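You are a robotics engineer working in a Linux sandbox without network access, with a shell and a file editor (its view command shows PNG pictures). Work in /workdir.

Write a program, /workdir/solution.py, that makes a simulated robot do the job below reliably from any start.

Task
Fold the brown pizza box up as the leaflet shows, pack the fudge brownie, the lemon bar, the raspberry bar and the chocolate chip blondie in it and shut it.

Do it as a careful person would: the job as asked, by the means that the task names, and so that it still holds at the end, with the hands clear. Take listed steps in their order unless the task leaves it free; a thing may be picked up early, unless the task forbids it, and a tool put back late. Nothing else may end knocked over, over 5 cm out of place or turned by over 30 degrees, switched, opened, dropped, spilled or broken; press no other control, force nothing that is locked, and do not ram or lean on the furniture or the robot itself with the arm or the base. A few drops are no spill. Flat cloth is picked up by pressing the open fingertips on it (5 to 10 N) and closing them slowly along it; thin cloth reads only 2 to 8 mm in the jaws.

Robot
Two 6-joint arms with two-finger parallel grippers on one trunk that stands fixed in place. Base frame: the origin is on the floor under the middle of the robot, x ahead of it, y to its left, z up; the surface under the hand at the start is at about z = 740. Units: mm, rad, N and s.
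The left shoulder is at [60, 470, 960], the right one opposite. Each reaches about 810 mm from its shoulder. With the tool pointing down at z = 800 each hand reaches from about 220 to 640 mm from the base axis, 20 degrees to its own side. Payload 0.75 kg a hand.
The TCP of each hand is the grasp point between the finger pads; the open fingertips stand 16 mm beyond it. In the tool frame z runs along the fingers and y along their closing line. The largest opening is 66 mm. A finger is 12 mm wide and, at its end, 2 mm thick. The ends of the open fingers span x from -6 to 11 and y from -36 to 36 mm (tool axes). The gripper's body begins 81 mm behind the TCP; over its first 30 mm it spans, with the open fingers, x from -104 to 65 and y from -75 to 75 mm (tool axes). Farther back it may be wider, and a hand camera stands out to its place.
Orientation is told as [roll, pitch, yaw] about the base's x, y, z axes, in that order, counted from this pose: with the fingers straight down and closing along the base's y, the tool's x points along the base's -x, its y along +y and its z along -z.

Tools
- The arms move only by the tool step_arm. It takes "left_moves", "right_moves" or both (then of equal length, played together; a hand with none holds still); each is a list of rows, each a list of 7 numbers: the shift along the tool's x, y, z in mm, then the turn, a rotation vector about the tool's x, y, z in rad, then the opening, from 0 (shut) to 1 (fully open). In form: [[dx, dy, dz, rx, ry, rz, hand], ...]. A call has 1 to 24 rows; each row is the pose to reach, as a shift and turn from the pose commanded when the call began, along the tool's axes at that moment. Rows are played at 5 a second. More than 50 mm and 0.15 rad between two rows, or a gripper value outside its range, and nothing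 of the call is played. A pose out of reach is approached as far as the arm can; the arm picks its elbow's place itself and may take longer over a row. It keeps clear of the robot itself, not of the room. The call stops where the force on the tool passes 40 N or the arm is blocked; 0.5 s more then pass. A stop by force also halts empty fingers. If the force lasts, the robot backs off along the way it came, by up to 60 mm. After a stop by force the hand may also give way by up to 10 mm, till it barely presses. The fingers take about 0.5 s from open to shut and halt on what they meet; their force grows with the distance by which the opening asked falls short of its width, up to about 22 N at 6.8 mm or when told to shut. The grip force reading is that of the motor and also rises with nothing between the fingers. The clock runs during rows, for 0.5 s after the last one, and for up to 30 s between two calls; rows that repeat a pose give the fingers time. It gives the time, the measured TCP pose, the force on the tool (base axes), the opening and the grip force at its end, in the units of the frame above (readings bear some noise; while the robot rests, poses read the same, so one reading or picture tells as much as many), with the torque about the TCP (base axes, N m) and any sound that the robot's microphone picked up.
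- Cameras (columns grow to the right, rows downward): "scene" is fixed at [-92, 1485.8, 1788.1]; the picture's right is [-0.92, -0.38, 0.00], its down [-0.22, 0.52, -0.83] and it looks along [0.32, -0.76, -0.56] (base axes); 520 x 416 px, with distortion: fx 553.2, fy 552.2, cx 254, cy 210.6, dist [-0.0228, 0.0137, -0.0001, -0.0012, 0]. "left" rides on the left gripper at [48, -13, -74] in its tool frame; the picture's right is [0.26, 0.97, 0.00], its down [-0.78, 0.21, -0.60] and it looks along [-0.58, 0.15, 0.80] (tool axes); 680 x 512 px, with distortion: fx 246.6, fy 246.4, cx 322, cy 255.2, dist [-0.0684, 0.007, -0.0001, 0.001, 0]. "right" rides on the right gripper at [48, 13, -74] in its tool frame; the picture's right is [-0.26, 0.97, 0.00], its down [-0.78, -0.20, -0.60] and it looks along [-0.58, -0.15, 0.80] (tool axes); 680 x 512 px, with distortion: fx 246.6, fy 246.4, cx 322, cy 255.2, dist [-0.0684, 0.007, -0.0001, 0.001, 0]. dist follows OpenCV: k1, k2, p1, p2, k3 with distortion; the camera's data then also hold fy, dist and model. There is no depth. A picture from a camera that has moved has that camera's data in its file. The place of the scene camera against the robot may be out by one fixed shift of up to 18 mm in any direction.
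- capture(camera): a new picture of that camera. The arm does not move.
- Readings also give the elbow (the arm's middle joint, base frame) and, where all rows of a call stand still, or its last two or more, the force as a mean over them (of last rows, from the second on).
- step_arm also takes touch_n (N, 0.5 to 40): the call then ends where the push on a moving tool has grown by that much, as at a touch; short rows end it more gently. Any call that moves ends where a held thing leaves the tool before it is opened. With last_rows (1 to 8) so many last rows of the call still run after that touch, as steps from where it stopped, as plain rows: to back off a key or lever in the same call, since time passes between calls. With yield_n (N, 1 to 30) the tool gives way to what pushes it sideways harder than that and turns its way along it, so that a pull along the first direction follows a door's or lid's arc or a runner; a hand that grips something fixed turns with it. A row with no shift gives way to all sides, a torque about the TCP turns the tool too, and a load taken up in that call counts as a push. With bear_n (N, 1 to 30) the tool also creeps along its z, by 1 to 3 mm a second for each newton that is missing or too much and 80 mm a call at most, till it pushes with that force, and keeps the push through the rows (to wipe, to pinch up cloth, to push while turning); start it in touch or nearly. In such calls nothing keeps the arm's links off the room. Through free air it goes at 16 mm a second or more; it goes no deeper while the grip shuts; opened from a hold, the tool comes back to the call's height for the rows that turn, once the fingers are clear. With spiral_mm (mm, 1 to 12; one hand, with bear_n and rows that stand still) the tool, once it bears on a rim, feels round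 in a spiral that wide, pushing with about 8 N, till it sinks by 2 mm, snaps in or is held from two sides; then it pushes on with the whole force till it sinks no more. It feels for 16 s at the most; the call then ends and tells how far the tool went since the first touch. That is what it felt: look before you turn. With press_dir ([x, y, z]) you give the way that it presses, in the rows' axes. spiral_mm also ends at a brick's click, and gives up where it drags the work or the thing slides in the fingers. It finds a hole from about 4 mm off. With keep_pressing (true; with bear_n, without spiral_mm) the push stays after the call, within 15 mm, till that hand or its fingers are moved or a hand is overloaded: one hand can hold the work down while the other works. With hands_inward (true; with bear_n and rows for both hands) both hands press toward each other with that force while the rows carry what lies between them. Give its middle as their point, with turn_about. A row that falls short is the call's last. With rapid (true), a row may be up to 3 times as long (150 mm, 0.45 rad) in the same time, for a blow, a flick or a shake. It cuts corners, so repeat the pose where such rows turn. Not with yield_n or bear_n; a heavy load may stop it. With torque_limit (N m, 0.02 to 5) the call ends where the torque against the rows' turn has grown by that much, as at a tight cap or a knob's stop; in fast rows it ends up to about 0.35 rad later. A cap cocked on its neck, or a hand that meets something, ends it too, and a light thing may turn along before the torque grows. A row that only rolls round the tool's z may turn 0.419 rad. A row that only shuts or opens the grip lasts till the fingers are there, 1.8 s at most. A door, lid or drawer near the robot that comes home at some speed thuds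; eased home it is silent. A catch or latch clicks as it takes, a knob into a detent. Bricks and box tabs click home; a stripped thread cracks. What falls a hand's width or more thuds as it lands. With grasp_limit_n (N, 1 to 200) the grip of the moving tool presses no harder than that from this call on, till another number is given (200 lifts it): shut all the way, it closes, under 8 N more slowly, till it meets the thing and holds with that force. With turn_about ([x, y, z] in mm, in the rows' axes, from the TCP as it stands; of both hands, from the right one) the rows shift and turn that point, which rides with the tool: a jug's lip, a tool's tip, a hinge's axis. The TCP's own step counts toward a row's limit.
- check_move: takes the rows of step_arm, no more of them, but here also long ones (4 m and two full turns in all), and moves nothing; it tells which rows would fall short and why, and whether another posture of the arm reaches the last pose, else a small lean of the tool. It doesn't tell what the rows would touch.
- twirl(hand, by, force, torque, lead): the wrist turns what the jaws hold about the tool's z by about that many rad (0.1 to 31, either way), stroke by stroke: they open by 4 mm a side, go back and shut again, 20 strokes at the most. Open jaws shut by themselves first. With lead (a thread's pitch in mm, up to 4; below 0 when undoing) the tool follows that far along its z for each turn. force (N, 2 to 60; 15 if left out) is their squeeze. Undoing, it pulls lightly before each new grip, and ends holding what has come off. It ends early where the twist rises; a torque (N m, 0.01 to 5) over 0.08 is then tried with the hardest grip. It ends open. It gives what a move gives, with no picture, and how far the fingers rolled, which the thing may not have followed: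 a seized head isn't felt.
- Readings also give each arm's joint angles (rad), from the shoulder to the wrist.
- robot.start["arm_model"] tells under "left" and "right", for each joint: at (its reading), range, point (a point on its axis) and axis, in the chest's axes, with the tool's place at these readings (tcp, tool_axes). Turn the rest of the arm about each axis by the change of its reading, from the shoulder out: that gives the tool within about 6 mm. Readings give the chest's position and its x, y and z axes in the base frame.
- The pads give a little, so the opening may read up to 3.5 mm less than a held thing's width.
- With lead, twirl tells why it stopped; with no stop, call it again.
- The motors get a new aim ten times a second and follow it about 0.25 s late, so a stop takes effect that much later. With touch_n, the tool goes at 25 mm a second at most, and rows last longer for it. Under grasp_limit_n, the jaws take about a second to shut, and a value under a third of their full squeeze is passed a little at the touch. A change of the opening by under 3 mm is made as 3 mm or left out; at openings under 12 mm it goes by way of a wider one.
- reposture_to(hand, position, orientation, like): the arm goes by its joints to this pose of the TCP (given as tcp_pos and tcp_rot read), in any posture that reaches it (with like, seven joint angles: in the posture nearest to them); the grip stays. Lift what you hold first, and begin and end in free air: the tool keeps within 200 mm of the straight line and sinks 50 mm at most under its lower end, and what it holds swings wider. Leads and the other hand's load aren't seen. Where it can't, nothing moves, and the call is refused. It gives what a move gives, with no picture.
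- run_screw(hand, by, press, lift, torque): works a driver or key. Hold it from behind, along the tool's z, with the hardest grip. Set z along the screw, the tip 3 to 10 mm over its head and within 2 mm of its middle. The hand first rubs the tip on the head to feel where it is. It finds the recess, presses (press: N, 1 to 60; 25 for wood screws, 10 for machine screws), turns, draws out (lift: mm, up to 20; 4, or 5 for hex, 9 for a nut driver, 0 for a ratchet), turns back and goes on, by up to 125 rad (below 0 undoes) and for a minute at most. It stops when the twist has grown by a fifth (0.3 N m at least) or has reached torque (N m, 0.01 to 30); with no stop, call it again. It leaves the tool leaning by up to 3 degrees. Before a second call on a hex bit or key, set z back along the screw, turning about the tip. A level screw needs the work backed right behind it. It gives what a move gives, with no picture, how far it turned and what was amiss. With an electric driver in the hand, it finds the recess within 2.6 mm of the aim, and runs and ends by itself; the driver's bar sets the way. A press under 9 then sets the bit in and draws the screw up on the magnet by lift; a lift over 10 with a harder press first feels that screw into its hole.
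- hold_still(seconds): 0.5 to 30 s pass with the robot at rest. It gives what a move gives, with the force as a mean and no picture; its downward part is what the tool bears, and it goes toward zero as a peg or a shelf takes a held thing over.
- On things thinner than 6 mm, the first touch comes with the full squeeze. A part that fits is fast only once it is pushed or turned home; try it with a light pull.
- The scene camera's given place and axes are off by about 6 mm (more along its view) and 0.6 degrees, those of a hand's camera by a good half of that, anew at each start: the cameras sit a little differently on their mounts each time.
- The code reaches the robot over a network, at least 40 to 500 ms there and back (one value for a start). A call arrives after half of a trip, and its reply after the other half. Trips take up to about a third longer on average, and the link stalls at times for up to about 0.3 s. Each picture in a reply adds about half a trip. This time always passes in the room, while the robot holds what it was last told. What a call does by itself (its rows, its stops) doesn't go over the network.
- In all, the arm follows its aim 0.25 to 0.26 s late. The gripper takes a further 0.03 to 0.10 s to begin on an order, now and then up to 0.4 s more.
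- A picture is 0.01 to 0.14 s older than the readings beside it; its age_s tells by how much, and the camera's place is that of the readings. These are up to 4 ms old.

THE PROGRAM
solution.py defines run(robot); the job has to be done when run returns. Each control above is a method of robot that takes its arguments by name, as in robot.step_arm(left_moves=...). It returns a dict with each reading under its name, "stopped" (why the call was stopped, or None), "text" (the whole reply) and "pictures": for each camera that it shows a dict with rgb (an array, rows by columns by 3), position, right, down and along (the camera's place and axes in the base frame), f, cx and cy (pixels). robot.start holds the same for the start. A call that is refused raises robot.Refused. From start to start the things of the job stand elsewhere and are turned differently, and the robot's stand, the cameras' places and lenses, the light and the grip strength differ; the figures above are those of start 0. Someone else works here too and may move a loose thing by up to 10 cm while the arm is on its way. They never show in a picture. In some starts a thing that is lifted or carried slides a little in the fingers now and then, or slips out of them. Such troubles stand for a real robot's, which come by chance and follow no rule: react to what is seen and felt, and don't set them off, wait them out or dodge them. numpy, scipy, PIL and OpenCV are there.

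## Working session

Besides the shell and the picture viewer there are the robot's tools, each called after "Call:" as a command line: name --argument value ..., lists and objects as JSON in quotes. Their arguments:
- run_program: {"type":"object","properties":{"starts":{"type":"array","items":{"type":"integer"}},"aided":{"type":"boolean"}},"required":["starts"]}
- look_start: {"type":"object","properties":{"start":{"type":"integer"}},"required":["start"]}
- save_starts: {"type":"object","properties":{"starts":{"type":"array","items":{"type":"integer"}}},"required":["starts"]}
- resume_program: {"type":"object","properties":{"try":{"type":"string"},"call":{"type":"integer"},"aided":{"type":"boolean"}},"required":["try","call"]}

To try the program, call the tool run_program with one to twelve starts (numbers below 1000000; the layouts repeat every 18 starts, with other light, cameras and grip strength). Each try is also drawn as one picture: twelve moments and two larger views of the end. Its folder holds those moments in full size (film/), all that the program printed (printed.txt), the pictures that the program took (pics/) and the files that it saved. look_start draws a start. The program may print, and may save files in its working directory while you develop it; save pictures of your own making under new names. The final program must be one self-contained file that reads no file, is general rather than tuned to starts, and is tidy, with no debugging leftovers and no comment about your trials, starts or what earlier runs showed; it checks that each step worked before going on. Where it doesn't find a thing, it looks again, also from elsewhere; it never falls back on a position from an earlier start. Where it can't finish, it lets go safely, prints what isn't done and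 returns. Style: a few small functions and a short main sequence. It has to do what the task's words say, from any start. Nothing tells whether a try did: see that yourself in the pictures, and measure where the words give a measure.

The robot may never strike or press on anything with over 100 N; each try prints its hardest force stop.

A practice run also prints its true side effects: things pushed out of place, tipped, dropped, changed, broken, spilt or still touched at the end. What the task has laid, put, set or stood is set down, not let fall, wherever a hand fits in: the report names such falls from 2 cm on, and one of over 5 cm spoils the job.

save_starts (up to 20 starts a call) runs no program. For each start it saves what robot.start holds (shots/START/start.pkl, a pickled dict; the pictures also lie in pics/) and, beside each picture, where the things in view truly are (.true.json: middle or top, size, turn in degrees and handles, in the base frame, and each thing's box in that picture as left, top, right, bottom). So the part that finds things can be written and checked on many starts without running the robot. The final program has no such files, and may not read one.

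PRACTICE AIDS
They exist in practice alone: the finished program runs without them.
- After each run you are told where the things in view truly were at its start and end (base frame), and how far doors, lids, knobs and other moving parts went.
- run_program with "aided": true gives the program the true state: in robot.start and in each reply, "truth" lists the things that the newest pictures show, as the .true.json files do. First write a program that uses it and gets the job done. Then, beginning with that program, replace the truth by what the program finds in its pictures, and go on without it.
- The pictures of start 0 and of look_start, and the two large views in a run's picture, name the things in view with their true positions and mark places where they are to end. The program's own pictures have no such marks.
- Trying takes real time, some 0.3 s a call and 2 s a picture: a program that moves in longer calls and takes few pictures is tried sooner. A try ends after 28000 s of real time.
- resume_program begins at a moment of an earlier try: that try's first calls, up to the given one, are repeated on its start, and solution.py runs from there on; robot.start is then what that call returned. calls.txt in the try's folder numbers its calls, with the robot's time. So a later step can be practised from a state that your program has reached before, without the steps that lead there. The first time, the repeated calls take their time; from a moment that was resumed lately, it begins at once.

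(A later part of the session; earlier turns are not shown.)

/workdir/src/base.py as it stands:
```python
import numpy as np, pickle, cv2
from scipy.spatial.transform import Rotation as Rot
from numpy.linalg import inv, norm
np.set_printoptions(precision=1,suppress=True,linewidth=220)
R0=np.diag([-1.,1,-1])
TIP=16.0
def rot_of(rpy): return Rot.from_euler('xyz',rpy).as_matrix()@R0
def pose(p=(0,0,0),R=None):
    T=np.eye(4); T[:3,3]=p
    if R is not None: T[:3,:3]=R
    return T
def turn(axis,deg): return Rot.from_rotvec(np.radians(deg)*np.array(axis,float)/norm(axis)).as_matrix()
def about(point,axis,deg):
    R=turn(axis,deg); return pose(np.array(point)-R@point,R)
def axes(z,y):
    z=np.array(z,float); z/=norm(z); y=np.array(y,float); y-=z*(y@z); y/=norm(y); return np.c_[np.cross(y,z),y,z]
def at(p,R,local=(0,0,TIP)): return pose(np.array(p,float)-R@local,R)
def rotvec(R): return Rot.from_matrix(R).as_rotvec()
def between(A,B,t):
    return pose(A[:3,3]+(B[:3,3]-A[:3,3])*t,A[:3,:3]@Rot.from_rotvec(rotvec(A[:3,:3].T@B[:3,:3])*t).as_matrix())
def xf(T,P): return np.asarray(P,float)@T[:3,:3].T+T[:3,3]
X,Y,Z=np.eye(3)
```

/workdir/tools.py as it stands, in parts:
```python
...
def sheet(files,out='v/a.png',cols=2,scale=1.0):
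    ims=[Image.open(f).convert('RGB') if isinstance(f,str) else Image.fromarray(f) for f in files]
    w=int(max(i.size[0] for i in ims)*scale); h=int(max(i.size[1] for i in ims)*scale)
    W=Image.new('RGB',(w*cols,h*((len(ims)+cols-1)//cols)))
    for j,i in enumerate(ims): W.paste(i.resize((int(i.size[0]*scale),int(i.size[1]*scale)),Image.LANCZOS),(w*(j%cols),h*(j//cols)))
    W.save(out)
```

```bash
cd /workdir && cat src/ops.py src/ops2.py
```

```text
def st(tag='',a=None):
    a=a or L; truth(quiet=True); b=TRUTH['box']
    print(f'{tag:7s} e',a.err().round().astype(int),'F',a.F.round().astype(int),'gap',a.gap,'box',np.array(b['centre']).astype(int),int(b['yaw']),b['tilt'],' '.join(f"{''.join(w[0] for w in n.split())}={t['now']:.0f}" for n,t in TRUTH.items() if 'now' in t and abs(t['now'])>0.7))
def toward(A,p):
    d=A.kin.point[1]-p; d[2]=0; return d/norm(d)
PITCH=[0]
def frame(A,B,hinge,out,f=None):
    """x out of the box, z up, origin on the table under the hinge; f = side of the outer finger"""
    out=np.array(out,float); H=B@pose(hinge,np.c_[out,np.cross(Z,out),Z])
    f=f or (1 if (H[:3,:3]@axes(-Z,X)[:,0])@toward(A,H[:3,3])>0 else -1)
    def O(x,z,a,gap=66,finger=1): return H@at([x,0,z],turn(-Y,a)@axes(-Z,f*X)@turn(Y,-PITCH[0]),(0,f*finger*gap/2,TIP))
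    return O,f
def now(n): return TRUTH[n]['now'] if n in TRUTH else 0
def look(A=None): see((A or L).h,True)
def place(B,x,y,yaw): return pose([x,y,B[2,3]],turn(Z,yaw))
def sin(d): return np.sin(np.radians(d))
def cos(d): return np.cos(np.radians(d))
def tan(d): return np.tan(np.radians(d))
def rise(A,h=70,g=None):
    A.load=None; A.go(pose([0,0,h])@A.T,g,v=12); A.air(pose([0,0,5])@A.T)
def push(A,path,F,point,gain=(0,0,0.7),**k):
    A.load=(F+A.extra,point); r=A.follow(path,**k)
    if not r['stopped']: A.extra=A.extra+np.clip(np.array(gain)*(F+A.F),-5,5)
def land(A,O,f,ax,x,g,N,nudge=0):
    a=-4.5
    A.air(O(x+nudge,90,a,g),g=g/66); A.sync(); A.air(O(x+nudge,20,a,g),v=20); A.air(O(x+nudge,6,a,g),v=5)
    if nudge: A.air(O(x+nudge,2,a,g),v=5); A.air(O(x,1.5,a,g),v=3)
    A.go(O(x,-1,a,g),v=4); A.extra=np.zeros(3); z=-0.5
    push(A,[(O(x,z,a,g),g/66)]*2,-0.6*N*Z,(0,f*20,TIP))
    for i in range(14):
        a+=0.4
        push(A,[(O(x,z,a,g),g/66)]*2,-N*Z,(0,0,TIP)); share=-(A.M@ax)/(0.033*A.F[2])
        if share>0.2 and A.F[2]>0.8*N: break
    return a,z+g*sin(-a)
def pinch(A,B,name,hinge,out,W,N=27,G=6,f=None,th=0,steps=((0,6),(12,9),(24,9),(36,3),(48,2)),nudge=0,bmax=12):
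    O,f=frame(A,B,hinge,out,f); o=B[:3,:3]@out; ax=np.cross(o,Z); w=W*cos(th); b=min(66-w-3,bmax); g=min(66,w+b+4)
    a,z=land(A,O,f,ax,w-4 if nudge else g-b,g,N,nudge)
    push(A,[(A.T,0.15)]*7,-N*Z,(0,0,TIP),grasp_limit_n=G)
    x=xf(inv(B@pose(hinge,np.c_[out,np.cross(Z,out),Z]))@A.T,(0,-f*A.gap/2,TIP))[0]; log=[]
    for a2,dx in steps:
        a2=a2 or a; t=np.linspace(0,1,8 if a2!=a else 4)[1:]; d=A.gap
        push(A,[(O(x-dx*u,z,a+(a2-a)*u,d,-1),0.15) for u in t],-N*Z-0.3*N*o,(0,-30*f,TIP)); a=a2; x-=dx
        truth(quiet=True); log.append(f'a{a:.0f}:{now(name):.0f},g{A.gap:.0f},F{A.F@o:.0f}/{A.F[2]:.0f}')
        if A.gap<w-14: break
    A.load=(-5*Z,(0,0,TIP)); A.go(A.T,hold=1)
    rise(A,70,min(1,(A.gap+12)/66)); truth(quiet=True); print('  pinch',*log,'rest',now(name))
def clamp(A,B,hinge,out,W,th,f=None,beta=None):
    O,f=frame(A,B,hinge,out,f)
    if beta is None: beta=np.clip(42-th,0,25)
    m=90-beta-th; E=np.array([W*cos(th),1.35+W*sin(th)]); u=np.array([sin(beta),cos(beta)]); n=np.array([cos(beta),-sin(beta)])
    s=min((E[1]-2.5)/cos(beta),26*cos(m)+4); gap=min(66,s*tan(m)+2.7/cos(m)+14); P=E-s*u+7*n
    A.air(O(*(P+70*u),-beta,gap),g=gap/66,grasp_limit_n=200); A.air(O(*(P+(s+8)*u),-beta,gap),v=20); A.air(O(*(P+3*u),-beta,gap),v=8); A.go(O(*P,-beta,gap))
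    A.go(A.T,g=0)
    r=W-s-2; A.go(O(r*u[0],1.35+r*u[1],-beta,0),v=4,hold=2); st(f'clamp{s:.0f}',A)
    return r,90-beta
def slide(A,B,B2):
    D=B2@inv(B); T=A.T; A.go(D@T,v=15,w=0.05); st('slide',A); return B2
def swing(A,B,hinge,out,r,a,b,f=None):
    O,f=frame(A,B,hinge,out,f)
    A.follow([(O(r*cos(u),1.35+r*sin(u),u-90,0),0) for u in np.linspace(a,b,int(abs(b-a)/5)+2)[1:]]); st(f'sw{b}',A)
def dwell(n):
    for i in range(n): ROBOT.hold_still(seconds=30)
def let_go(A,g=0.35):
    A.go(A.T,g=g,hold=1); A.air(A.T@pose([0,0,-60])); st('free',A)
def fold(name,hinge,out,W=53,to=None,to2=None,top=137,wait=2):
    for i in range(8):
        O,f=frame(L,boxpose(),hinge,out); L.air(O(10,90,0,0),g=1)
        look(); th=now(name); B=boxpose()
        if th>18: break
        pinch(L,B,name,hinge,out,W,th=th)
    r,u=clamp(L,B,hinge,out,W,th)
    swing(L,B,hinge,out,r,u,90)
    if to: B=slide(L,B,place(B,*to))
    swing(L,B,hinge,out,r,90,top); dwell(wait); swing(L,B,hinge,out,r,top,90)
    if to2: B=slide(L,B,place(B,*to2))
    let_go(L); look()
def ear(A,name,sx,sy,N=13,p=(15,31),wait=1,tilt=5):
    c=xf(boxpose(),[sx*60,sy*80,0]); A.air(at(c+[0,0,130],A.T[:3,:3] if A.T[2,2]<-0.9 else axes(-Z,Y)),g=1); look(); B=boxpose()
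    u=-sx*X; v=-sy*Y; P=np.array([sx*91.4,sy*93.3,2.7])+p[0]*u+p[1]*v
    d=lambda g: u*cos(g)+v*sin(g)
    f=1 if (B[:3,:3]@axes(-Z,d(-90))[:,0])@toward(A,xf(B,P))>0 else -1
    def O(g,gap,z=0): return B@at(P+z*Z,turn(np.cross(d(g),Z),tilt)@axes(-Z,f*d(g)),(0,-f*gap/2,TIP))
    A.air(O(-132,66,100),g=1,grasp_limit_n=200); A.sync(); A.air(O(-132,66,62)); A.air(O(-132,66,8),v=12); st('over')
    A.go(O(-132,66,-1),v=4); A.extra=np.zeros(3); pt=(0,-20*f,TIP)
    for i in range(2): push(A,[(O(-132,66,-0.5),1)]*2,-N*Z,pt)
    keys=[(-132,66),(-110,60),(-85,45),(-65,28),(-48,14),(-43,4)]
    def seg(k0,k1): push(A,[(O(a,b,-0.5),b/66) for a,b in np.linspace(k0,k1,6)[1:]],-N*Z,pt)
    for k0,k1 in zip(keys,keys[1:]): seg(k0,k1)
    st('in'); dwell(wait)
    keys=[(-43,A.gap+3),(-60,26),(-85,46),(-120,60)]
    for k0,k1 in zip(keys,keys[1:]): seg(k0,k1)
    st('open'); rise(A,80); st('free')
def chain(psi,up,r):
    """point r along the inner wall, in the frame of the front crease (x outward, z up), and that wall's angle"""
    e=lambda d: np.array([cos(d),sin(d)])
    return np.array([0,1.35])+53.2*e(psi)+6.6*e(psi+up/4)+r*e(psi+up)
def front(A):
    out=-Y; hinge=[0,-153,0]; name='inner wall'; up=lambda: now('inner wall')+now('wall top')
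    for i in range(8):
        O,f=frame(A,boxpose(),hinge,out); A.air(O(10,110,0,0),g=1); look(); B=boxpose(); print('  upper',now('wall top'),now('inner wall'),now('front wall'))
        if up()>22: break
        pinch(A,B,name,[0,-156.3,0],out,52.3,th=up(),steps=((0,6),(12,9),(24,7),(33,3),(40,2)))
    PITCH[0]=15; r,u=clamp(A,B,[0,-156.3,0],out,52.3,up(),beta=12); mark('fc')
    swing(A,B,[0,-156.3,0],out,r,u,90); B=slide(A,B,place(B,400,205,-3))
    O,f=frame(A,B,[0,-96.5,0],out)
    A.follow([(O(*chain(0,b,r),b-90,0),0) for b in np.linspace(90,150,13)[1:]]); st('150'); dwell(1)
    p=chain(0,150,r+3)+[0.7,1.2]
    A.go(O(*p,60,18),g=18/66,hold=1); st('loose'); PITCH[0]=0
    A.go(O(*p,30,24),g=24/66); A.go(O(*p,5,30),g=30/66); st('upright')
    q=chain(0,180,r+3); A.extra=np.zeros(3)
    A.go(O(q[0],9,5,30),v=3); st('down')
    for i in range(2): push(A,[(O(q[0],8,5,30),30/66)]*3,-18*Z,(0,f*15,TIP))
    st('flat'); dwell(1); A.load=None
    A.go(O(*p,5,30),v=4); A.go(O(75,45,0,66),g=1,v=6); rise(A,60); look(); st('rest')
def front2(A):
    out=-Y
    for i in range(4):
        O,f=frame(A,boxpose(),[0,-96.5,0],out); A.air(O(30,130,0,0),g=1); look(); B=boxpose(); st('look'); psi=now('front wall')
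        if psi>42: break
        w=53.2*cos(psi)+max(0,6.6*cos(psi+now('wall top')))+1.35
        pinch(A,B,'front wall',[0,-96.5,0],out,w,nudge=12 if w>54 else 0,bmax=22,steps=((0,4),(12,6),(24,4),(36,2),(48,2)))
def roll(A,gap=62):
    B=boxpose(); O,f=frame(A,B,[0,-96.5,0],-Y); psi,up=now('front wall'),now('inner wall')+now('wall top')
    p=chain(psi,up,44)+[0,2]
    A.air(O(*(p+[0,50]),0,gap,-1),g=gap/66,grasp_limit_n=200); A.sync(); A.air(O(*(p+[0,12]),0,gap,-1),v=10); k0=(psi,up)
    for k1 in [(psi,up+1),(64,up+10),(74,up+22),(86,135)]:
        A.follow([(O(*(chain(a,b,44)+[0,2]),0,gap,-1),gap/66) for a,b in np.linspace(k0,k1,6)[1:]]); st(f'{k1}'); k0=k1
    x,z=chain(*k0,44)+[0,2]
    for g,zz in ((45,25),(30,18),(18,12),(0,10)):
        A.go(O(6,zz,0,max(g,9),1),g=g/66,v=3,hold=1); st(f'g{g}'); print([l for l in LAST['text'].split('\n') if 'sound' in l or 'click' in l])
    A.go(A.T,g=0,hold=5); st('hold'); look()
    A.go(A.T,g=0.5,hold=2); st('open'); rise(A,90); look(); st('free')
def drag(A,B2,point=(0,10),N=14):
    c=xf(boxpose(),[*point,0]); O,f=frame(A,boxpose(),[point[0],point[1],0],-Y); A.air(O(33,130,0),g=1); look(); B=boxpose()
    O,f=frame(A,B,[point[0],point[1],2.7],-Y); ax=np.cross(B[:3,:3]@-Y,Z)
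    a,z=land(A,O,f,ax,33,66,N); D=B2@inv(B); d=(B2-B)[:3,3]; T=O(33,-0.5,a)
    p=A.line(D@T,v=10,w=0.04,A=T)
    for i in range(0,len(p),5): push(A,p[i:i+5],-N*Z+0.4*N*d/norm(d),(0,0,TIP)); st('drag')
    A.load=(-4*Z,(0,0,TIP)); A.go(A.T,hold=1); rise(A,80)
def raise_front(A,N=25,G=6):
    out=-Y; hinge=[0,-96.5,0]
    O,f=frame(A,boxpose(),hinge,out); A.air(O(30,130,0,0),g=1); look(); B=boxpose(); st('look'); psi=now('front wall')
    w=53.2*cos(psi)+max(0,6.6*cos(psi+now('wall top')))+1.35
    O,f=frame(A,B,hinge,out); o=B[:3,:3]@out; ax=np.cross(o,Z)
    a,z=land(A,O,f,ax,w-4,66,N,12)
    x=w-4-66; k0=(a,66,0)
    for k1 in [(a,60,4),(14,54,9),(26,46,12),(38,39,13)]:
        push(A,[(O(x-dx,z,a,g,-1),g/66) for a,g,dx in np.linspace(k0,k1,7)[1:]],-N*Z-0.3*N*o,(0,-30*f,TIP),grasp_limit_n=G); k0=k1; st(f'{k1[0]:.0f}')
    look(); dwell(1); st('dwell')
    push(A,[(O(x-dx,z,a,g,-1),g/66) for a,g,dx in np.linspace(k0,(30,66,13),5)[1:]],-0.5*N*Z,(0,-30*f,TIP)); st('open')
    A.load=None; A.go(A.T@pose([0,0,-30]),v=6); st('back'); A.air(A.T@pose([0,0,-70]),v=10); st('free')
HOME=np.array([405.,200.])
def stroke(A,name,hinge,out,W,th,peak,w=None,wait=0,N=26,G=6,a_end=None,axial=False,last=None):
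    B=boxpose(); O,f=frame(A,B,hinge,out); o=B[:3,:3]@out; ax=np.cross(o,Z); H=B@pose(hinge,np.c_[out,np.cross(Z,out),Z])
    nudge=12 if w else 0; w=w or W*cos(th)+1.35*sin(th); b=min(66-w-3,W-3 if th>12 else 12,8 if nudge else 99); g=min(66,w+b+4); phi=180-peak
    a_end=a_end or (35 if b>45 else 40 if b>30 else 46)
    g_end=(b*sin(phi)+1.35*(1-cos(phi)))/sin(a_end+phi) if peak>90+a_end else (b-W*cos(phi))*cos(a_end)+W*sin(phi)*sin(a_end)+1
    a,z=land(A,O,f,ax,w-4 if nudge else g-b,g,N if th<40 else 18,nudge); log=[]; pt=(0,-30*f,TIP); shift=0
    x=xf(inv(H)@A.T,(0,-f*g/2,TIP))[0]
    def note(): truth(quiet=True); log.append(f'a{a:.0f}:{now(name):.0f},g{A.gap:.0f},F{A.F@o:.0f}/{A.F[2]:.0f}')
    folded=th>40
    if not folded:
        push(A,[(A.T,max(g_end,w+b-14)/66)]*7,-N*Z,(0,0,TIP),grasp_limit_n=G); x=xf(inv(H)@A.T,(0,-f*A.gap/2,TIP))[0]; g0=A.gap
        for a2,dx in ((a,6),(12,9),(24,8),(36,3),(a_end,2)):
            t=np.linspace(0,1,8 if a2!=a else 4)[1:]; d=A.gap
            push(A,[(O(x-dx*u,z,a+(a2-a)*u,d,-1),max(g_end,d-14)/66) for u in t],-N*Z-0.3*N*o,pt); a=a2; x-=dx; shift+=dx; note()
            if A.gap<g0-11: folded=True; break
    if folded:
        k0=np.array([a,A.gap]); k1=np.array([a_end,g_end]); km=np.array([max(a,0.8*a_end),0.75*k0[1]+0.25*g_end])
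        for k in (km,(km+k1)/2,k1):
            push(A,[(O(x,z,u,d,-1),d/66) for u,d in np.linspace(k0,k,7)[1:]],-20*Z,pt,grasp_limit_n=14); k0=k; a=k[0]; note()
        if last:
            push(A,[(O(x,z,u,d,-1),d/66) for u,d in np.linspace((a,A.gap),last,9)[1:]],-22*Z,pt); a=last[0]
            push(A,[(O(x,z,a,A.gap,-1),max(last[1]-6,0)/66)]*3,-22*Z,pt,grasp_limit_n=10); note(); st('last')
        if wait: ROBOT.hold_still(seconds=wait)
    k0=np.array([a,A.gap]); k1=np.array([25 if folded else min(a,36),66])
    A.extra[:]=0; push(A,[(O(x,z,u,d,-1),d/66) for u,d in np.linspace(k0,k1,10 if folded else 4)[1:]],-10*Z,pt); a=k1[0]; note()
    back=np.r_[HOME-B[:2,3],0]+shift*o; back*=min(1,50/norm(back))
    if norm(back)>8: push(A,A.line(pose(back)@A.T,v=7),-12*Z+5*back/norm(back),pt)
    A.load=(-3*Z,pt); A.go(A.T,hold=1); A.load=None
    if axial: A.go(A.T@pose([0,0,-30]),v=8); A.air(A.T@pose([0,0,-70]),v=14)
    else: rise(A,75)
    print('  stroke',f'b{b:.0f}',*log); st('rest')
def over(A,hinge,out):
    O,f=frame(A,boxpose(),hinge,out); A.air(O(10,115,0,0),g=1); look()
def crease(A,name,hinge,out,W,goal,peak,wait=25,extra=lambda:0):
    for i in range(7):
        over(A,hinge,out); th=now(name)+extra()
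        if th>goal: return
        stroke(A,name,hinge,out,W,th,peak,wait=wait if th>40 or peak<145 else 0)
def front3(A):
    hinge=[0,-96.5,0]
    for i in range(4):
        over(A,[0,-115,0],-Y); psi=now('front wall')
        if psi>48: return
        if i==3 or i>1 and psi<5: raise RuntimeError('front')
        w=53.2*cos(psi)+max(0,6.6*cos(psi+now('wall top')))+1.35
        stroke(A,'front wall',hinge,-Y,60,psi,94,w=w,wait=25,a_end=46 if psi<15 else 38,axial=psi>15)
def square(A,sx,to=None):
    hinge=[sx*91.4,0,0]; out=sx*X; over(A,hinge,out); B=boxpose(); O,f=frame(A,B,hinge,out)
    A.air(O(4,70,0,0),g=50/66); A.air(O(4,24,0,0),v=12)
    A.go(O(-2,24,5,0),g=0,hold=5,grasp_limit_n=8); A.go(O(-2,23,5,0),hold=1); st('square')
    if to: slide(A,B,place(B,*to))
    A.go(A.T,g=0.4,hold=1); rise(A,70)
def roll(A,r=41,x0=48):
    hinge=[x0,-96.5,0]
    O,f=frame(A,boxpose(),hinge,-Y); A.air(O(20,160,0,0),g=1,grasp_limit_n=200); look(); st('look')
    B=boxpose(); O,f=frame(A,B,hinge,-Y); psi,up=now('front wall'),now('inner wall')+now('wall top')
    p=chain(psi,up,r+2); n=np.array([sin(psi+up),-cos(psi+up)]); a=-20
    A.air(O(*(p+12*n+[0,35]),a,62,-1),g=62/66); A.sync(); A.air(O(*(p+8*n),a,62,-1),v=10)
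    k0=(*(p+8*n),a,62); pt=(0,-24*f,TIP)
    keys=[(*(p+n),a,62),(2,77,a,62),(-13,70,a,60),(-28,63,a,49),(-41,57,-15,46),(-52,48,-6,42),(-47,38,0,37),(-41,31,0,30),(-34,24,0,23),(-27,17,0,16),(-21,12,0,9)]
    for i,k1 in enumerate(keys):
        if i and k1[1]>keys[0][1]-3: continue
        A.load=(-(0,0,1,1,2,2,2,3,3,3,3)[i]*Z,pt)
        A.follow([(O(x,z,a,g,-1),g/66) for x,z,a,g in np.linspace(k0,k1,6)[1:]]); k0=k1; st(f'{k1[1]:.0f}')
        if A.F[2]>22: raise RuntimeError('blocked')
    A.go(A.T,g=0,hold=5); st('hold')
def lean(A,p,tilt,yaw=None,local=(0,0,TIP)):
    d=-toward(A,p) if yaw is None else np.array([cos(yaw),sin(yaw),0]); z=d*sin(tilt)-Z*cos(tilt)
    return at(p,axes(z,np.cross(Z,d)),local)
def seat(yaw=62):
    look(); B=boxpose(); P=lambda y,z: lean(R,xf(B,[-68,-96.5+y,z]),60,yaw=TRUTH["box"]["yaw"]+yaw,local=(11,0,TIP))
    R.air(P(-60,170),g=0); R.sync(); R.air(P(-20,90)); R.air(P(20,72),v=12); st('near',R); see('right',True); see('scene',True)
    L.go(L.T,g=0,hold=3,grasp_limit_n=10)
    R.go(P(20,55),v=3); R.extra=np.zeros(3); st('touch',R)
    for N in (10,18,24,29,33):
        for i in range(2): push(R,[(P(20,55),0)]*3,-N*Z,(15,0,0))
        st(f'N{N}',R)
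        if now('wall top')>80: break
    R.load=None; R.go(P(20,75),v=4); R.air(P(-60,170)); st('R off')
    L.load=None; L.go(L.T,g=1,hold=2); st('open'); rise(L,90); look(); st('free')
def carry(A,to):
    hinge=[-91.4,20,0]; over(A,hinge,-X); B=boxpose(); O,f=frame(A,B,hinge,-X)
    A.air(O(0,70,0,0),g=40/66); A.air(O(0,28,0,0),v=12); A.go(A.T,g=0,hold=4,grasp_limit_n=10)
    slide(A,B,place(B,*to)); A.go(A.T,g=0.5,hold=1); rise(A,70)
def lidpt(beta,theta,rho,off=0,x=0):
    p=beta+theta; return np.array([x,96.7+53*cos(beta)+rho*cos(p)+off*sin(p),1.35+53*sin(beta)+rho*sin(p)-off*cos(p)])
def pin(point,N=15,turn_by=-24,tilt=64):
    B=boxpose(); p=xf(B,point); d=-toward(R,p); yaw=np.degrees(np.arctan2(d[1],d[0]))+turn_by; d=np.array([cos(yaw),sin(yaw),0])
    P=lambda s,z: lean(R,p+s*d+z*Z,tilt,yaw=yaw,local=(11,0,TIP))
    travel(R,P(-20,90)); R.air(P(0,45),g=0); R.air(P(16,14),v=20); R.go(P(16,-2),v=3); R.extra=np.zeros(3)
    for i in range(2): push(R,[(P(16,-4),0)]*3,-N*Z,(15,0,0))
    st('pin',R); return P
def unpin(P):
    R.load=None; R.go(P(16,14),v=5); R.air(P(-20,60)); R.air(P(-110,140))
def sweep_ear(A,sx,sy,start,peak=155,wait=25):
    B=boxpose(); c=np.array([sx*91.4,sy*93.3,0]); Rt=lean(A,xf(B,c),5)[:3,:3]
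    P=lambda a,z: at(xf(B,c+42*(sy*Y*cos(a)-sx*X*sin(a))+z*Z),Rt,(2,0,TIP))
    A.air(P(start-30,100),g=0,grasp_limit_n=200); A.sync(); A.air(P(start-30,32),v=15)
    A.follow([(P(a,32),0) for a in np.arange(start-30,peak-13,6)]+[(P(peak-14,32),0)]*2); st('in'); ROBOT.hold_still(seconds=wait)
    A.follow([(P(a,32),0) for a in np.arange(peak-14,60,-10)]); rise(A,70); st('free')
def lift_lid(A,top=72,rho=90):
    h=[-85.6,149.7+rho,0]; over(A,h,-X); B=boxpose(); O,f=frame(A,B,h,-X); th=now('lid')
    A.air(O(0,70,0,0),g=40/66); A.sync(); A.air(O(0,22,0,0),v=12); A.go(A.T,g=0,hold=5,grasp_limit_n=8); T=A.T
    def at_angle(b): return pose(xf(B,lidpt(b,0,rho,-29))-xf(B,lidpt(0,0,rho,-29)))@T
    H=lambda b: about(xf(at_angle(b),(0,0,8)),B[:3,0],b*0.5)@at_angle(b)
    for a,b in ((0,30),(30,top),(top,42)):
        A.follow([(H(u),0) for u in np.linspace(a,b,10)[1:]]); st(f'lift{b}')
        if b==top: ROBOT.hold_still(seconds=10)
    A.go(A.T,g=0.4,hold=1); A.air(A.T@pose([0,0,-70]),v=15); st('free')
def pusher(A,B,beta,theta,rho,z=0):
    p=beta+theta; q=lidpt(beta,theta,rho,2)
    if p<112: e=lidpt(beta,theta,183,1.4); q=np.array([0,max(e[1]+2+22*0.31,q[1] if p>90 else 0),e[2]-22])
    return at(xf(B,q+z*Z),B[:3,:3]@axes(-Z,Y),(0,0,TIP))
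def sweep(A,B,keys,**k):
    for k0,k1 in zip(keys,keys[1:]):
        n=int(np.abs(np.subtract(k1,k0)[:2]).max()/3)+3
        A.follow([(pusher(A,B,*u),0) for u in np.linspace(k0,k1,n)[1:]],**k); st(str(k1[:2]))
def travel(A,T):
    sols=[A.kin.ik(T,q) for q in [A.q]+[[np.arctan2(*(-toward(A,T[:3,3]))[1::-1]),0.5,1,a,b,-a] for a in(-1.2,0,1.2) for b in(-0.6,0.8)]]
    q=min((q for q,e in sols if e<0.5),key=lambda q:np.abs(q[3])+np.abs(q[5])+0.1*np.abs(q-A.q).sum())
    A.load=None; A.lean=np.sign(q-A.q); A.q=q; A.cmd=A.aim(q,A.lean); A.sync(); print('travel',q.round(2).tolist(),A.err()); A.learn()
def flappt(beta,theta,flap,r,x=0):
    p=beta+theta+flap; return lidpt(beta,theta,182.1,0,x)+[0,r*cos(p)+2.5*sin(p),r*sin(p)-2.5*cos(p)]
def poke(B,p,tilt):
    z=B[:3,:3]@[0,sin(tilt),-cos(tilt)]; return at(xf(B,p),axes(z,POKE[0]*Z),(2,0,TIP))
POKE=[1]
def tuck(r=24):
    look(); B=boxpose(); b,t,f=now('back wall'),now('lid'),now('lid flap')
    back=lambda y,z: at(xf(B,[0,y,z]),B[:3,:3]@axes([0,-sin(32),-cos(32)],Y),(0,0,TIP))
    L.air(back(130,250)); L.air(back(135,120)); L.air(back(125,34),v=20); st('behind')
    travel(R,poke(B,flappt(b,t,f,r)+[0,-10,40],50)); R.air(poke(B,flappt(b,t,f,r)+[0,0,6],50),v=10); st('near',R)
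    keys=[(b,t,f,50,125),(b,t+8,f+3,50,118),(86,62,f+8,56,110),(90,66,78,62,104),(90,70,100,62,102),(90,75,100,62,102),(90,80,99,62,102)]
    for k0,k1 in zip(keys,keys[1:]):
        ks=np.linspace(k0,k1,7)[1:]
        play({R:[(poke(B,flappt(*k[:3],r),k[3]),0) for k in ks],L:[(back(k[4],34),0) for k in ks]}); st(str(k1[:3]),R)
    see('scene',True); mark('t1')
    R.go(poke(B,[0,-108,66],62),v=5); st('let',R); R.air(poke(B,[0,-108,112],62),v=15); R.air(poke(B,[0,-72,108],62),v=15)
    for z in (80,66,57,53): R.go(poke(B,[0,-72,z],62),v=4); st(f'z{z}',R)
    ROBOT.hold_still(seconds=10); R.air(poke(B,[0,-90,120],62),v=8); st('up',R); L.air(back(130,34),v=8); rise(L,120); st('free')
    ROBOT.hold_still(seconds=30); see('scene',True); st('later')
def lidgrip(B,beta,theta,tilt,rho=50,gap=57,back=0):
    Rt=B[:3,:3]@axes([0,-sin(tilt),-cos(tilt)],Y); return at(xf(B,lidpt(beta,theta,rho,1.5+back)),Rt,(0,-gap/2-2,TIP))
def close_lid(r=23):
    see('scene',True); B=boxpose(); b,t,f=now('back wall'),now('lid'),now('lid flap'); g=57/66
    L.air(pose([0,50,0])@L.T); L.air(pose([0,50,60])@L.T,g=g)
    travel(L,pose([0,90,70])@lidgrip(B,b,t,58)); L.air(lidgrip(B,b,t,58,back=15),v=15); st('behind'); see('scene',True)
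    keys=[(b,t,58),(70,t+5,52),(90,28,50),(90,50,44),(90,66,36)]
    for k0,k1 in zip(keys,keys[1:]):
        L.follow([(lidgrip(B,*k),g) for k in np.linspace(k0,k1,9)[1:]]); st(str(k1))
    see('scene',True); st('66'); mark('t0')
    R.air(poke(B,[0,-140,45],60),v=15); R.air(poke(B,flappt(90,66,f,r)+[0,-45,12],60),v=15); R.air(poke(B,flappt(90,66,f,r)+[0,-4,6],60),v=10); st('near',R)
    keys=[(66,f,36),(66,80,36),(66,104,36),(73,102,31),(80,99,27)]
    for k0,k1 in zip(keys,keys[1:]):
        ks=np.linspace(k0,k1,6)[1:]
        play({R:[(poke(B,flappt(90,k[0],k[1],r),62),0) for k in ks],L:[(lidgrip(B,90,k[0],k[2]),g) for k in ks]}); st(str(k1),R)
    see('scene',True); mark('t1')
    R.go(poke(B,[0,-112,70],62),v=5); st('let',R); R.air(poke(B,[0,-112,112],62),v=15); R.air(poke(B,[0,-70,108],62),v=15)
    L.follow([(lidgrip(B,90,*k),g) for k in np.linspace((80,27),(90,22),6)[1:]]); st('L90')
    for z in (75,62,55): R.go(poke(B,[0,-70,z],62),v=4); st(f'z{z}',R)
    ROBOT.hold_still(seconds=20); L.air(L.T@pose([0,0,-50]),g=1,v=6); st('L off'); rise(L,100); R.air(poke(B,[0,-90,120],62),v=6); st('up',R)
    see('scene',True); ROBOT.hold_still(seconds=30); see('scene',True); st('later')
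def hook(B,x,y,z,gap,tilt=60,finger=-1):
    return at(xf(B,[x,y,z]),B[:3,:3]@axes([0,sin(tilt),-cos(tilt)],Z),(2,finger*gap/2,TIP))
def fs(tag):
    truth(quiet=True); f,t,i=now('front wall'),now('wall top'),now('inner wall'); B=boxpose()
    tab=chain(f,0,0)*0+np.array([0,1.35])+sum(l*np.array([cos(d),sin(d)]) for l,d in((53.2,f),(6.6,f+t),(55,f+t+i)))
    print(f'{tag:8s}',f,t,i,'tab',tab,'box',TRUTH['box']['centre'],TRUTH['box']['yaw'],TRUTH['box']['tilt'],'Rtip',xf(inv(B)@R.read,(0,0,TIP))[1:],'RF',R.F.round(),'LF',L.F.round(),'gap',L.gap)
def settle(A,T,g=None,tol=1.0,**k):
    for i in range(4):
        A.air(T,g,**k); e=xf(A.read,(0,0,TIP))-xf(T,(0,0,TIP)); print('   settle',e)
        if norm(e)<tol: break
def wall_up(xr=-60,xl=52):
    over(L,[xr,10,0],-Y); B=boxpose(); psi=now('front wall'); st('look')
    O,f=frame(L,B,[xr,10,2.7],-Y)
    L.air(O(0,60,0,0),g=0,grasp_limit_n=200); L.sync(); L.air(O(0,8,0,0),v=15); L.go(O(0,2,0,0),v=4); L.extra=np.zeros(3)
    for i in range(2): push(L,[(O(0,0,0,0),0)]*2,-16*Z,(0,0,TIP))
    fs('pinned'); H=lambda y,z,t=64: hook(B,xr,y,z,0,t); Yb=B[:3,1]
    R.air(R.T,g=0,grasp_limit_n=200); travel(R,H(-190,80)); settle(R,H(-150,40),v=15); fs('near')
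    for y,z in ((-125,40),(-110,44),(-98,46)): R.go(H(y,z),v=3); fs(f'y{y}')
    ROBOT.hold_still(seconds=10)
    R.go(H(-101,56,67),v=3); settle(R,H(-100,68,69),v=3,tol=1.5); fs('above'); R.go(H(-90,68,69),v=3); fs('in'); R.go(H(-81,67,69),v=3); fs('in')
    if R.F@Yb<-18: return
    R.extra=np.zeros(3); mark('v')
    for N in (8,16,23,29,32):
        push(R,[(H(-81,62,69),0)]*3,-N*Z+0.3*N*Yb,(0,0,5)); fs(f'N{N}')
    if now('front wall')<85: return
    L.load=None; L.go(O(0,12,0,0),v=4); L.air(O(0,100,0,0),g=50/66); fs('unpinned'); see('scene',True); mark('u')
    O,f=frame(L,B,[xl,-96.5,0],-Y); pt=(0,-20*f,TIP)
    L.air(O(4,100,0,50)); look(); O,f=frame(L,boxpose(),[xl,-96.5,0],-Y); L.air(O(4,80,0,50),v=10); k0=(4,80,50)
    for k1 in [(4,62,50),(3,50,48),(3,40,43),(2.5,30,37),(2,20,24),(2,15,16),(2,15,13),(2,15,10),(2,15,7)]:
        L.load=(-2*Z,pt); L.follow([(O(x,z,0,d),d/66) for x,z,d in np.linspace(k0,k1,6)[1:]],grasp_limit_n=14); k0=k1; fs(f'{k1[1]} {k1[2]}')
        if 'click' in LAST['text']: break
        push(R,[(H(-81,60,69),0)]*2,-32*Z+8*Yb,(0,0,5))
        if 'click' in LAST['text']: break
    fs('end'); R.load=None; R.go(H(-81,80,69),v=4); R.air(H(-190,130)); fs('R off')
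    L.load=None; L.go(L.T,g=1,hold=2); fs('open'); rise(L,90); look(); st('free')
```

```bash
cd /workdir; cat src/c1.py; cat t2.py; cat off.py; cat last.py
```

```text
HAND=np.array([(0,36,16),(0,-36,16),(0,75,-81),(0,-75,-81),(65,0,-70),(-125,30,-105),(-125,-30,-105),(-125,0,-150),(45,0,-200),(-45,0,-200),(0,45,-200),(0,-45,-200)],float)
CAM={'left':pose([48.44,-12.96,-74.09],np.array([[0.2558,-0.7754,-0.5773],[0.9667,0.2052,0.1528],[0,-0.5971,0.8021]])),'right':pose([48.44,12.96,-74.09],np.array([[-0.2558,-0.7754,-0.5773],[0.9667,-0.2052,-0.1528],[0,-0.5971,0.8021]]))}
OUT=np.array([(x*s,y,0) for s in(1,-1) for x,y in((144,0),(143,150),(143,-150),(87,-208),(130,250),(70,377))],float)
def main():
    B=boxpose(); rng=np.random.default_rng(int(abs(B[0,3]*7+B[1,3])+abs(L.read[1,3]*10))); log=[]; servo=[]
    def rec(A,kind): servo.append((A.h,kind,A.cmd.copy(),A.read.copy(),A.qr.copy(),A.F.copy()))
    for A,other,park,n in((L,R,(300,-420,1060),20),(R,L,(330,520,1100),20)):
        A is L and other.air(pose(park,axes(-Z,Y)),g=0)
        k=0; rec(A,'start')
        for trial in range(40000):
            if k==n: break
            p=B[:3,3]+rng.uniform([-180,-330 if A is R else -220,80],[150,100 if A is R else 300,290]); d=-toward(A,p); az=np.degrees(np.arctan2(d[1],d[0]))
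            tilt=rng.uniform(15,72) if A is R else rng.uniform(0,55); ta=az+(rng.uniform(-40,40) if A is R else rng.uniform(-130,130))
            Rt=turn([-sin(ta),cos(ta),0],-tilt)@turn(Z,az+rng.uniform(-110,110))@R0; T=at(p,Rt); H=xf(T,HAND)
            if H[:,2].min()<815 or H[:,0].max()>min(610,B[0,3]+200) or (H[H[:,0]<200,2]<900).any(): continue
            C=T@CAM[A.h]; Q=(xf(B,OUT)-C[:3,3])@C[:3,:3]; u=Q[:,:2]/Q[:,2:]*240
            if ((Q[:,2]>40)&(abs(u[:,0])<320)&(u[:,1]>-250)&((u[:,1]<0)|(abs(u[:,0])>170)&(u[:,1]<110))).sum()<8: continue
            sols=[A.kin.ik(T,q) for q in [[np.radians(az)*A.kin.axis[0][2],0.5,1,a,b,-a] for a in(-1.2,0,1.2) for b in(-0.6,0.8)]]
            sols=[q for q,e in sols if e<0.5 and abs(q[4])>0.3 and (np.abs(q[:,None]-A.kin.range).min()>0.12) and abs(q[3])<1.9 and abs(q[5])<2.6]
            if not sols or norm((A.kin.links(sols[0])[2][4]-A.kin.point[1])[:2])<200: continue
            q=min(sols,key=lambda q:np.abs(q-A.q).sum())
            if np.abs(q-A.q).max()>2.2: continue
            old=A.lean,A.q,A.cmd; A.lean=np.sign(q-A.q); A.q=q; A.bias*=0; A.cmd=A.aim(q,A.lean)
            try: A.sync()
            except ROBOT.Refused as e: print('refused',str(e)[:150]); A.lean,A.q,A.cmd=old; continue
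            rec(A,'travel'); k+=1
            try:
                for j in range(2):
                    v=rng.normal(size=3); v*=rng.uniform(8,30)/norm(v); v[2]=abs(v[2]) if j==0 else v[2]*0.6
                    A.go(pose(v)@A.T@pose(R=turn(rng.normal(size=3),rng.uniform(0,6))),g=(0,1,0.5)[k%3],v=8); rec(A,'go')
            except RuntimeError: pass
            r=ROBOT.capture(camera=A.h); truth(r,True)
            log.append(dict(h=A.h,read=A.read.copy(),qr=A.qr.copy(),gap=A.gap,box=TRUTH['box'],age=r['pictures'][A.h].get('age_s')))
            pickle.dump((log,servo,MODEL),open('cal.pkl','wb'))
        if A is L: travel(A,pose((330,470,1080),axes(-Z,Y)))
        print(A.h,k,trial)
from tools import *
import glob,pickle
from scipy.optimize import least_squares
from scipy.ndimage import map_coordinates, gaussian_filter
np.set_printoptions(precision=1,suppress=True,linewidth=200)
segs=[((144.7,-90),(144.7,90)),((142.5,98),(142.5,130)),((142.5,-130),(142.5,-98)),((130,154),(98,154)),((98,-154),(130,-154)),((86.3,-205),(86.3,-160)),((0,-209),(30,-209)),((131,212),(131,306)),((65,377.5),(0,377.5))]
crease=[((91.4,-85),(91.4,85)),((0,-96.5),(25,-96.5)),((0,96.7),(85,96.7)),((0,149.8),(80,149.8))]
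def samples(segs):
    P=[];N=[];I=[]
    for i,(a,b) in enumerate(segs):
        a=np.array(a,float);b=np.array(b,float);d=b-a;L=np.linalg.norm(d);n=np.array([d[1],-d[0]])/L
        for sg in(1,-1):
            for t in np.linspace(0,1,int(L/4)+2):
                p=a+t*d;P.append([p[0]*sg,p[1],2.6]);N.append([n[0]*sg,n[1],0]);I.append(i)
    return np.array(P),np.array(N),np.array(I)
P,N,I=samples(segs)
def fit(pic,T):
    rgb=pic['rgb'].astype(np.float32); br=gaussian_filter(np.log((rgb[...,0]+8)/(rgb[...,2]+8)),0.7); V=rgb.max(-1)
    bl=gaussian_filter(np.log(rgb[...,2]+8),0.7)
    for rad in (20,12,6,3,2):
        s=np.linspace(-rad,rad,41); uv=proj(pic,T,P[:,None]+s[None,:,None]*N[:,None])
        ok=((uv>3)&(uv<[676,508])).all((1,2))&(((P-T[:3,3])@T[:3,2])>30)
        b=map_coordinates(bl,[uv[...,1],uv[...,0]],order=1); v=map_coordinates(V,[uv[...,1],uv[...,0]],order=1); c=map_coordinates(br,[uv[...,1],uv[...,0]],order=1)
        g=np.gradient(b,axis=1); k=g.argmax(1); ok&=(c[:,0]>0.3)&(c[:,-1]<0.25)&(v[:,-1]>100)
        w=np.clip(g-0.5*g.max(1,keepdims=True),0,None); off=(w*s).sum(1)/(w.sum(1)+1e-9)
        tgt=proj(pic,T,P+off[:,None]*N)[ok]; tn=proj(pic,T,P+np.cross(N,[0,0,1]))-proj(pic,T,P); tn/=np.linalg.norm(tn,axis=1)[:,None]; nn=np.c_[tn[:,1],-tn[:,0]][ok]
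        def app(x):
            D=np.eye(4); D[:3,:3]=Rot.from_rotvec(x[3:]/300).as_matrix(); D[:3,3]=x[:3]; return T@D
        x=least_squares(lambda x:np.r_[((proj(pic,app(x),P[ok])-tgt)*nn).sum(1),x*0.02],np.zeros(6),loss='soft_l1',f_scale=0.7).x
        T=app(x)
    return T,off,ok
B=boxT(458,199,17); out=[]
fs=sorted(glob.glob('runs/002_start0/pics/*left.png'))+sorted(glob.glob('runs/003_start0/pics/*left.png'))[1:]
R=[]
for f in fs:
    p=load(f[:-4]); T0=np.linalg.inv(B)@camT(p); T,off,ok=fit(p,T0)
    d=B@T; print(f[-12:],ok.sum(),d[:3,3]-p['position'],np.degrees(Rot.from_matrix(d[:3,:3]@camT(p)[:3,:3].T).as_rotvec()),[round(float(np.median(off[ok&(I==i)])),1) if (ok&(I==i)).sum()>3 else None for i in range(len(segs))])
    R.append((p,T))
pickle.dump(R,open('v/fits.pkl','wb'))
acc=[]
for i,(p,T) in enumerate(R):
    if i in (0,9,10,11): continue
    for flip in (0,1):
        im=rect(p,T,xr=(-160,160),yr=(-225,390),z=2.6,s=3).astype(np.float32)
        X,Y=np.meshgrid(np.arange(-480,480)/3,np.arange(-675,1170)/3,indexing='ij'); d=np.sqrt((X-T[0,3])**2+(Y-T[1,3])**2+T[2,3]**2)
        from scipy.ndimage import binary_erosion,binary_closing
        good=binary_erosion(gaussian_filter(im.max(-1),5)>85,iterations=8)
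        w=good/(d/200)**8
        if flip: im=np.roll(im[::-1],1,0); w=np.roll(w[::-1],1,0)
        acc.append((im*w[...,None],w))
im=sum(a for a,_ in acc)/(sum(w for _,w in acc)[...,None]+1e-9)
im=np.ascontiguousarray(im[470:].astype(np.uint8))
im=np.vstack([im[:,:1000],im[:,845:]]); im=cv2.resize(im,None,fx=1.5,fy=1.5,interpolation=cv2.INTER_CUBIC)
Image.fromarray(im).save('v/a.png')
for s in range(18):
    d={}
    for t in json.load(open(f'shots/{s}/pics/000_scene.true.json'))['things']: d[t['name']]=t
    b=d['brown pizza box']; B=boxT(*b['centre'][:2],b['yaw']); p=load(f'shots/{s}/pics/000_left'); T,off,ok=fit(p,np.linalg.inv(B)@camT(p)); d=B@T
    print(s,ok.sum(),d[:3,3]-p['position'],np.degrees(Rot.from_matrix(d[:3,:3]@camT(p)[:3,:3].T).as_rotvec()))
exec(open('/workdir/src/base.py').read()); exec(open('/workdir/src/kin.py').read())
ST=pickle.load(open('/workdir/shots/0/start.pkl','rb'))
KIN={h:Kin(ST['arm_model'][h],np.array([0,0,960.])) for h in('left','right')}
import sys,glob,os
from tools import *
d=sorted(glob.glob('runs/*'),key=os.path.getmtime)[-1]
a=sys.argv[1:]
if a and a[0].startswith('runs/'): d=a.pop(0)
print(d)
if not a or a[0]!='q': print(open(d+'/printed.txt').read()[-9000:])
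else: a.pop(0)
f=[x for x in sorted(glob.glob(d+'/pics/*.png')) if not os.path.basename(x).startswith('000')]
if a: f=eval('f['+a[0]+']')
print([os.path.basename(x)[:-4] for x in f])
if f: sheet(f,'v/a.png',2 if len(f)<=4 else 3 if len(f)<=9 else 4,1.0 if len(f)<=2 else 0.9 if len(f)<=4 else 0.66 if len(f)<=9 else 0.5)
```

```bash
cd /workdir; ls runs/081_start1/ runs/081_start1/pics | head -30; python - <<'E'
from tools import *
import glob
f=sorted(glob.glob('runs/081_start9/pics/*.png')); print(len(f),[x[-14:] for x in f[:8]])
sheet([f[i] for i in (3,6,12,25,30,36)],cols=3,scale=0.9)
E
```

```text
runs/081_start1/:
cal.pkl
calls.txt
film
film.png
pics
printed.txt
solution.py

runs/081_start1/pics:
000_left.json
000_left.png
000_right.json
000_right.png
000_scene.json
000_scene.png
006_left.json
006_left.png
011_left.json
011_left.png
016_left.json
016_left.png
021_left.json
021_left.png
026_left.json
026_left.png
031_left.json
031_left.png
036_left.json
036_left.png
43 ['s/000_left.png', '/000_right.png', '/000_scene.png', 's/006_left.png', 's/011_left.png', 's/016_left.png', 's/021_left.png', 's/026_left.png']
```

View /workdir/v/a.png

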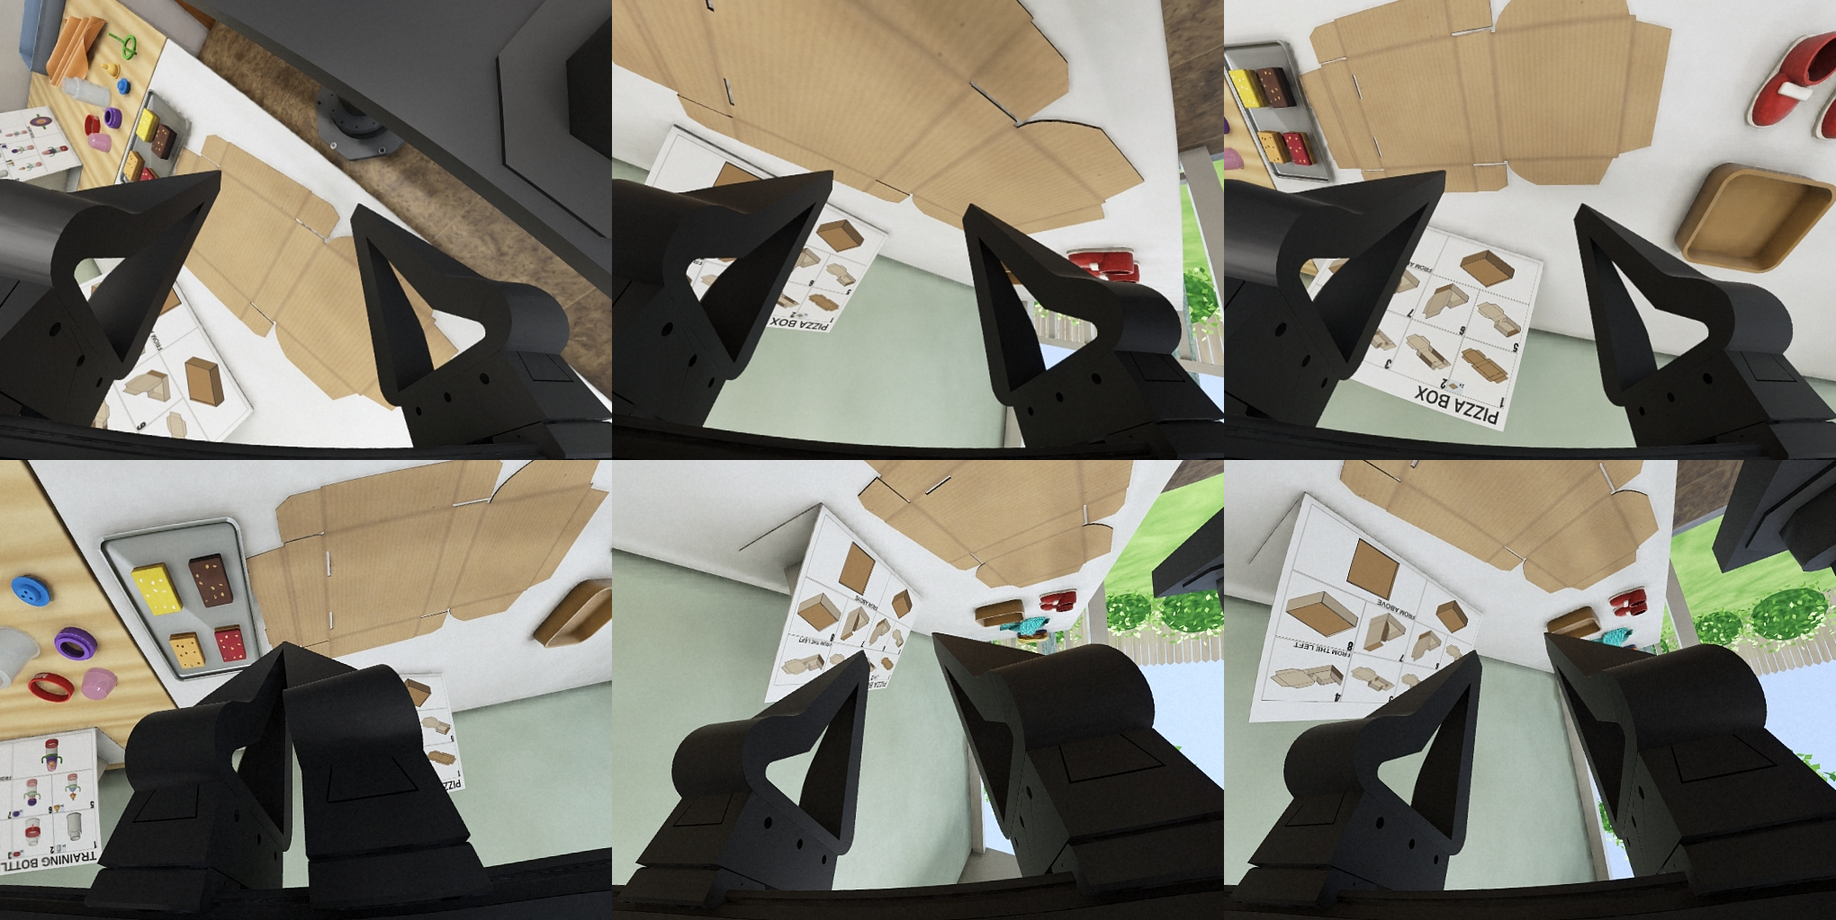

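```bash
cd /workdir && ls -d runs/05[4-9]* runs/06* runs/07* | while read d; do echo -n "$d:$(ls $d/pics/*.png | grep -v /000_ | wc -l) "; done; echo; ls runs/058_start0/pics runs/071_start0/pics | grep -v json | tr '\n' ' '; python - <<'E'
from tools import *
import glob
f=[x for r in ('054','058','068','071') for x in sorted(glob.glob(f'runs/{r}_*/pics/*left.png')) if '/000_' not in x]; print(len(f))
idx=np.linspace(0,len(f)-1,9).astype(int); print([f[i] for i in idx])
sheet([f[i] for i in idx],cols=3,scale=0.9)
E
```

```text
runs/054_start0:21 runs/055_start0:11 runs/056_start0:4 runs/057_start0:4 runs/058_start0:5 runs/059_start0:3 runs/060_start0:3 runs/061_start0:2 runs/062_start0:1 runs/063_start0:5 runs/064_start0:1 runs/065_start0:5 runs/066_start0:4 runs/067_start0:2 runs/068_start0:15 runs/069_start0:2 runs/070_start0:3 runs/071_start0:8 runs/072_start0:8 runs/073_start0:6 runs/074_start0:2 runs/075_start0:6 runs/076_start0:4 runs/077_start0:4 runs/078_start0:1 
runs/058_start0/pics: 696_left.png 698_left.png 725_left.png 741_left.png 745_left.png  runs/071_start0/pics: 1047_left.png 1049_left.png 1057_left.png 1082_left.png 1091_scene.png 1096_scene.png 1111_scene.png 1114_scene.png 45
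['runs/054_start0/pics/169_left.png', 'runs/054_start0/pics/244_left.png', 'runs/054_start0/pics/358_left.png', 'runs/054_start0/pics/472_left.png', 'runs/058_start0/pics/698_left.png', 'runs/068_start0/pics/1024_left.png', 'runs/068_start0/pics/853_left.png', 'runs/068_start0/pics/953_left.png', 'runs/071_start0/pics/1082_left.png']
```

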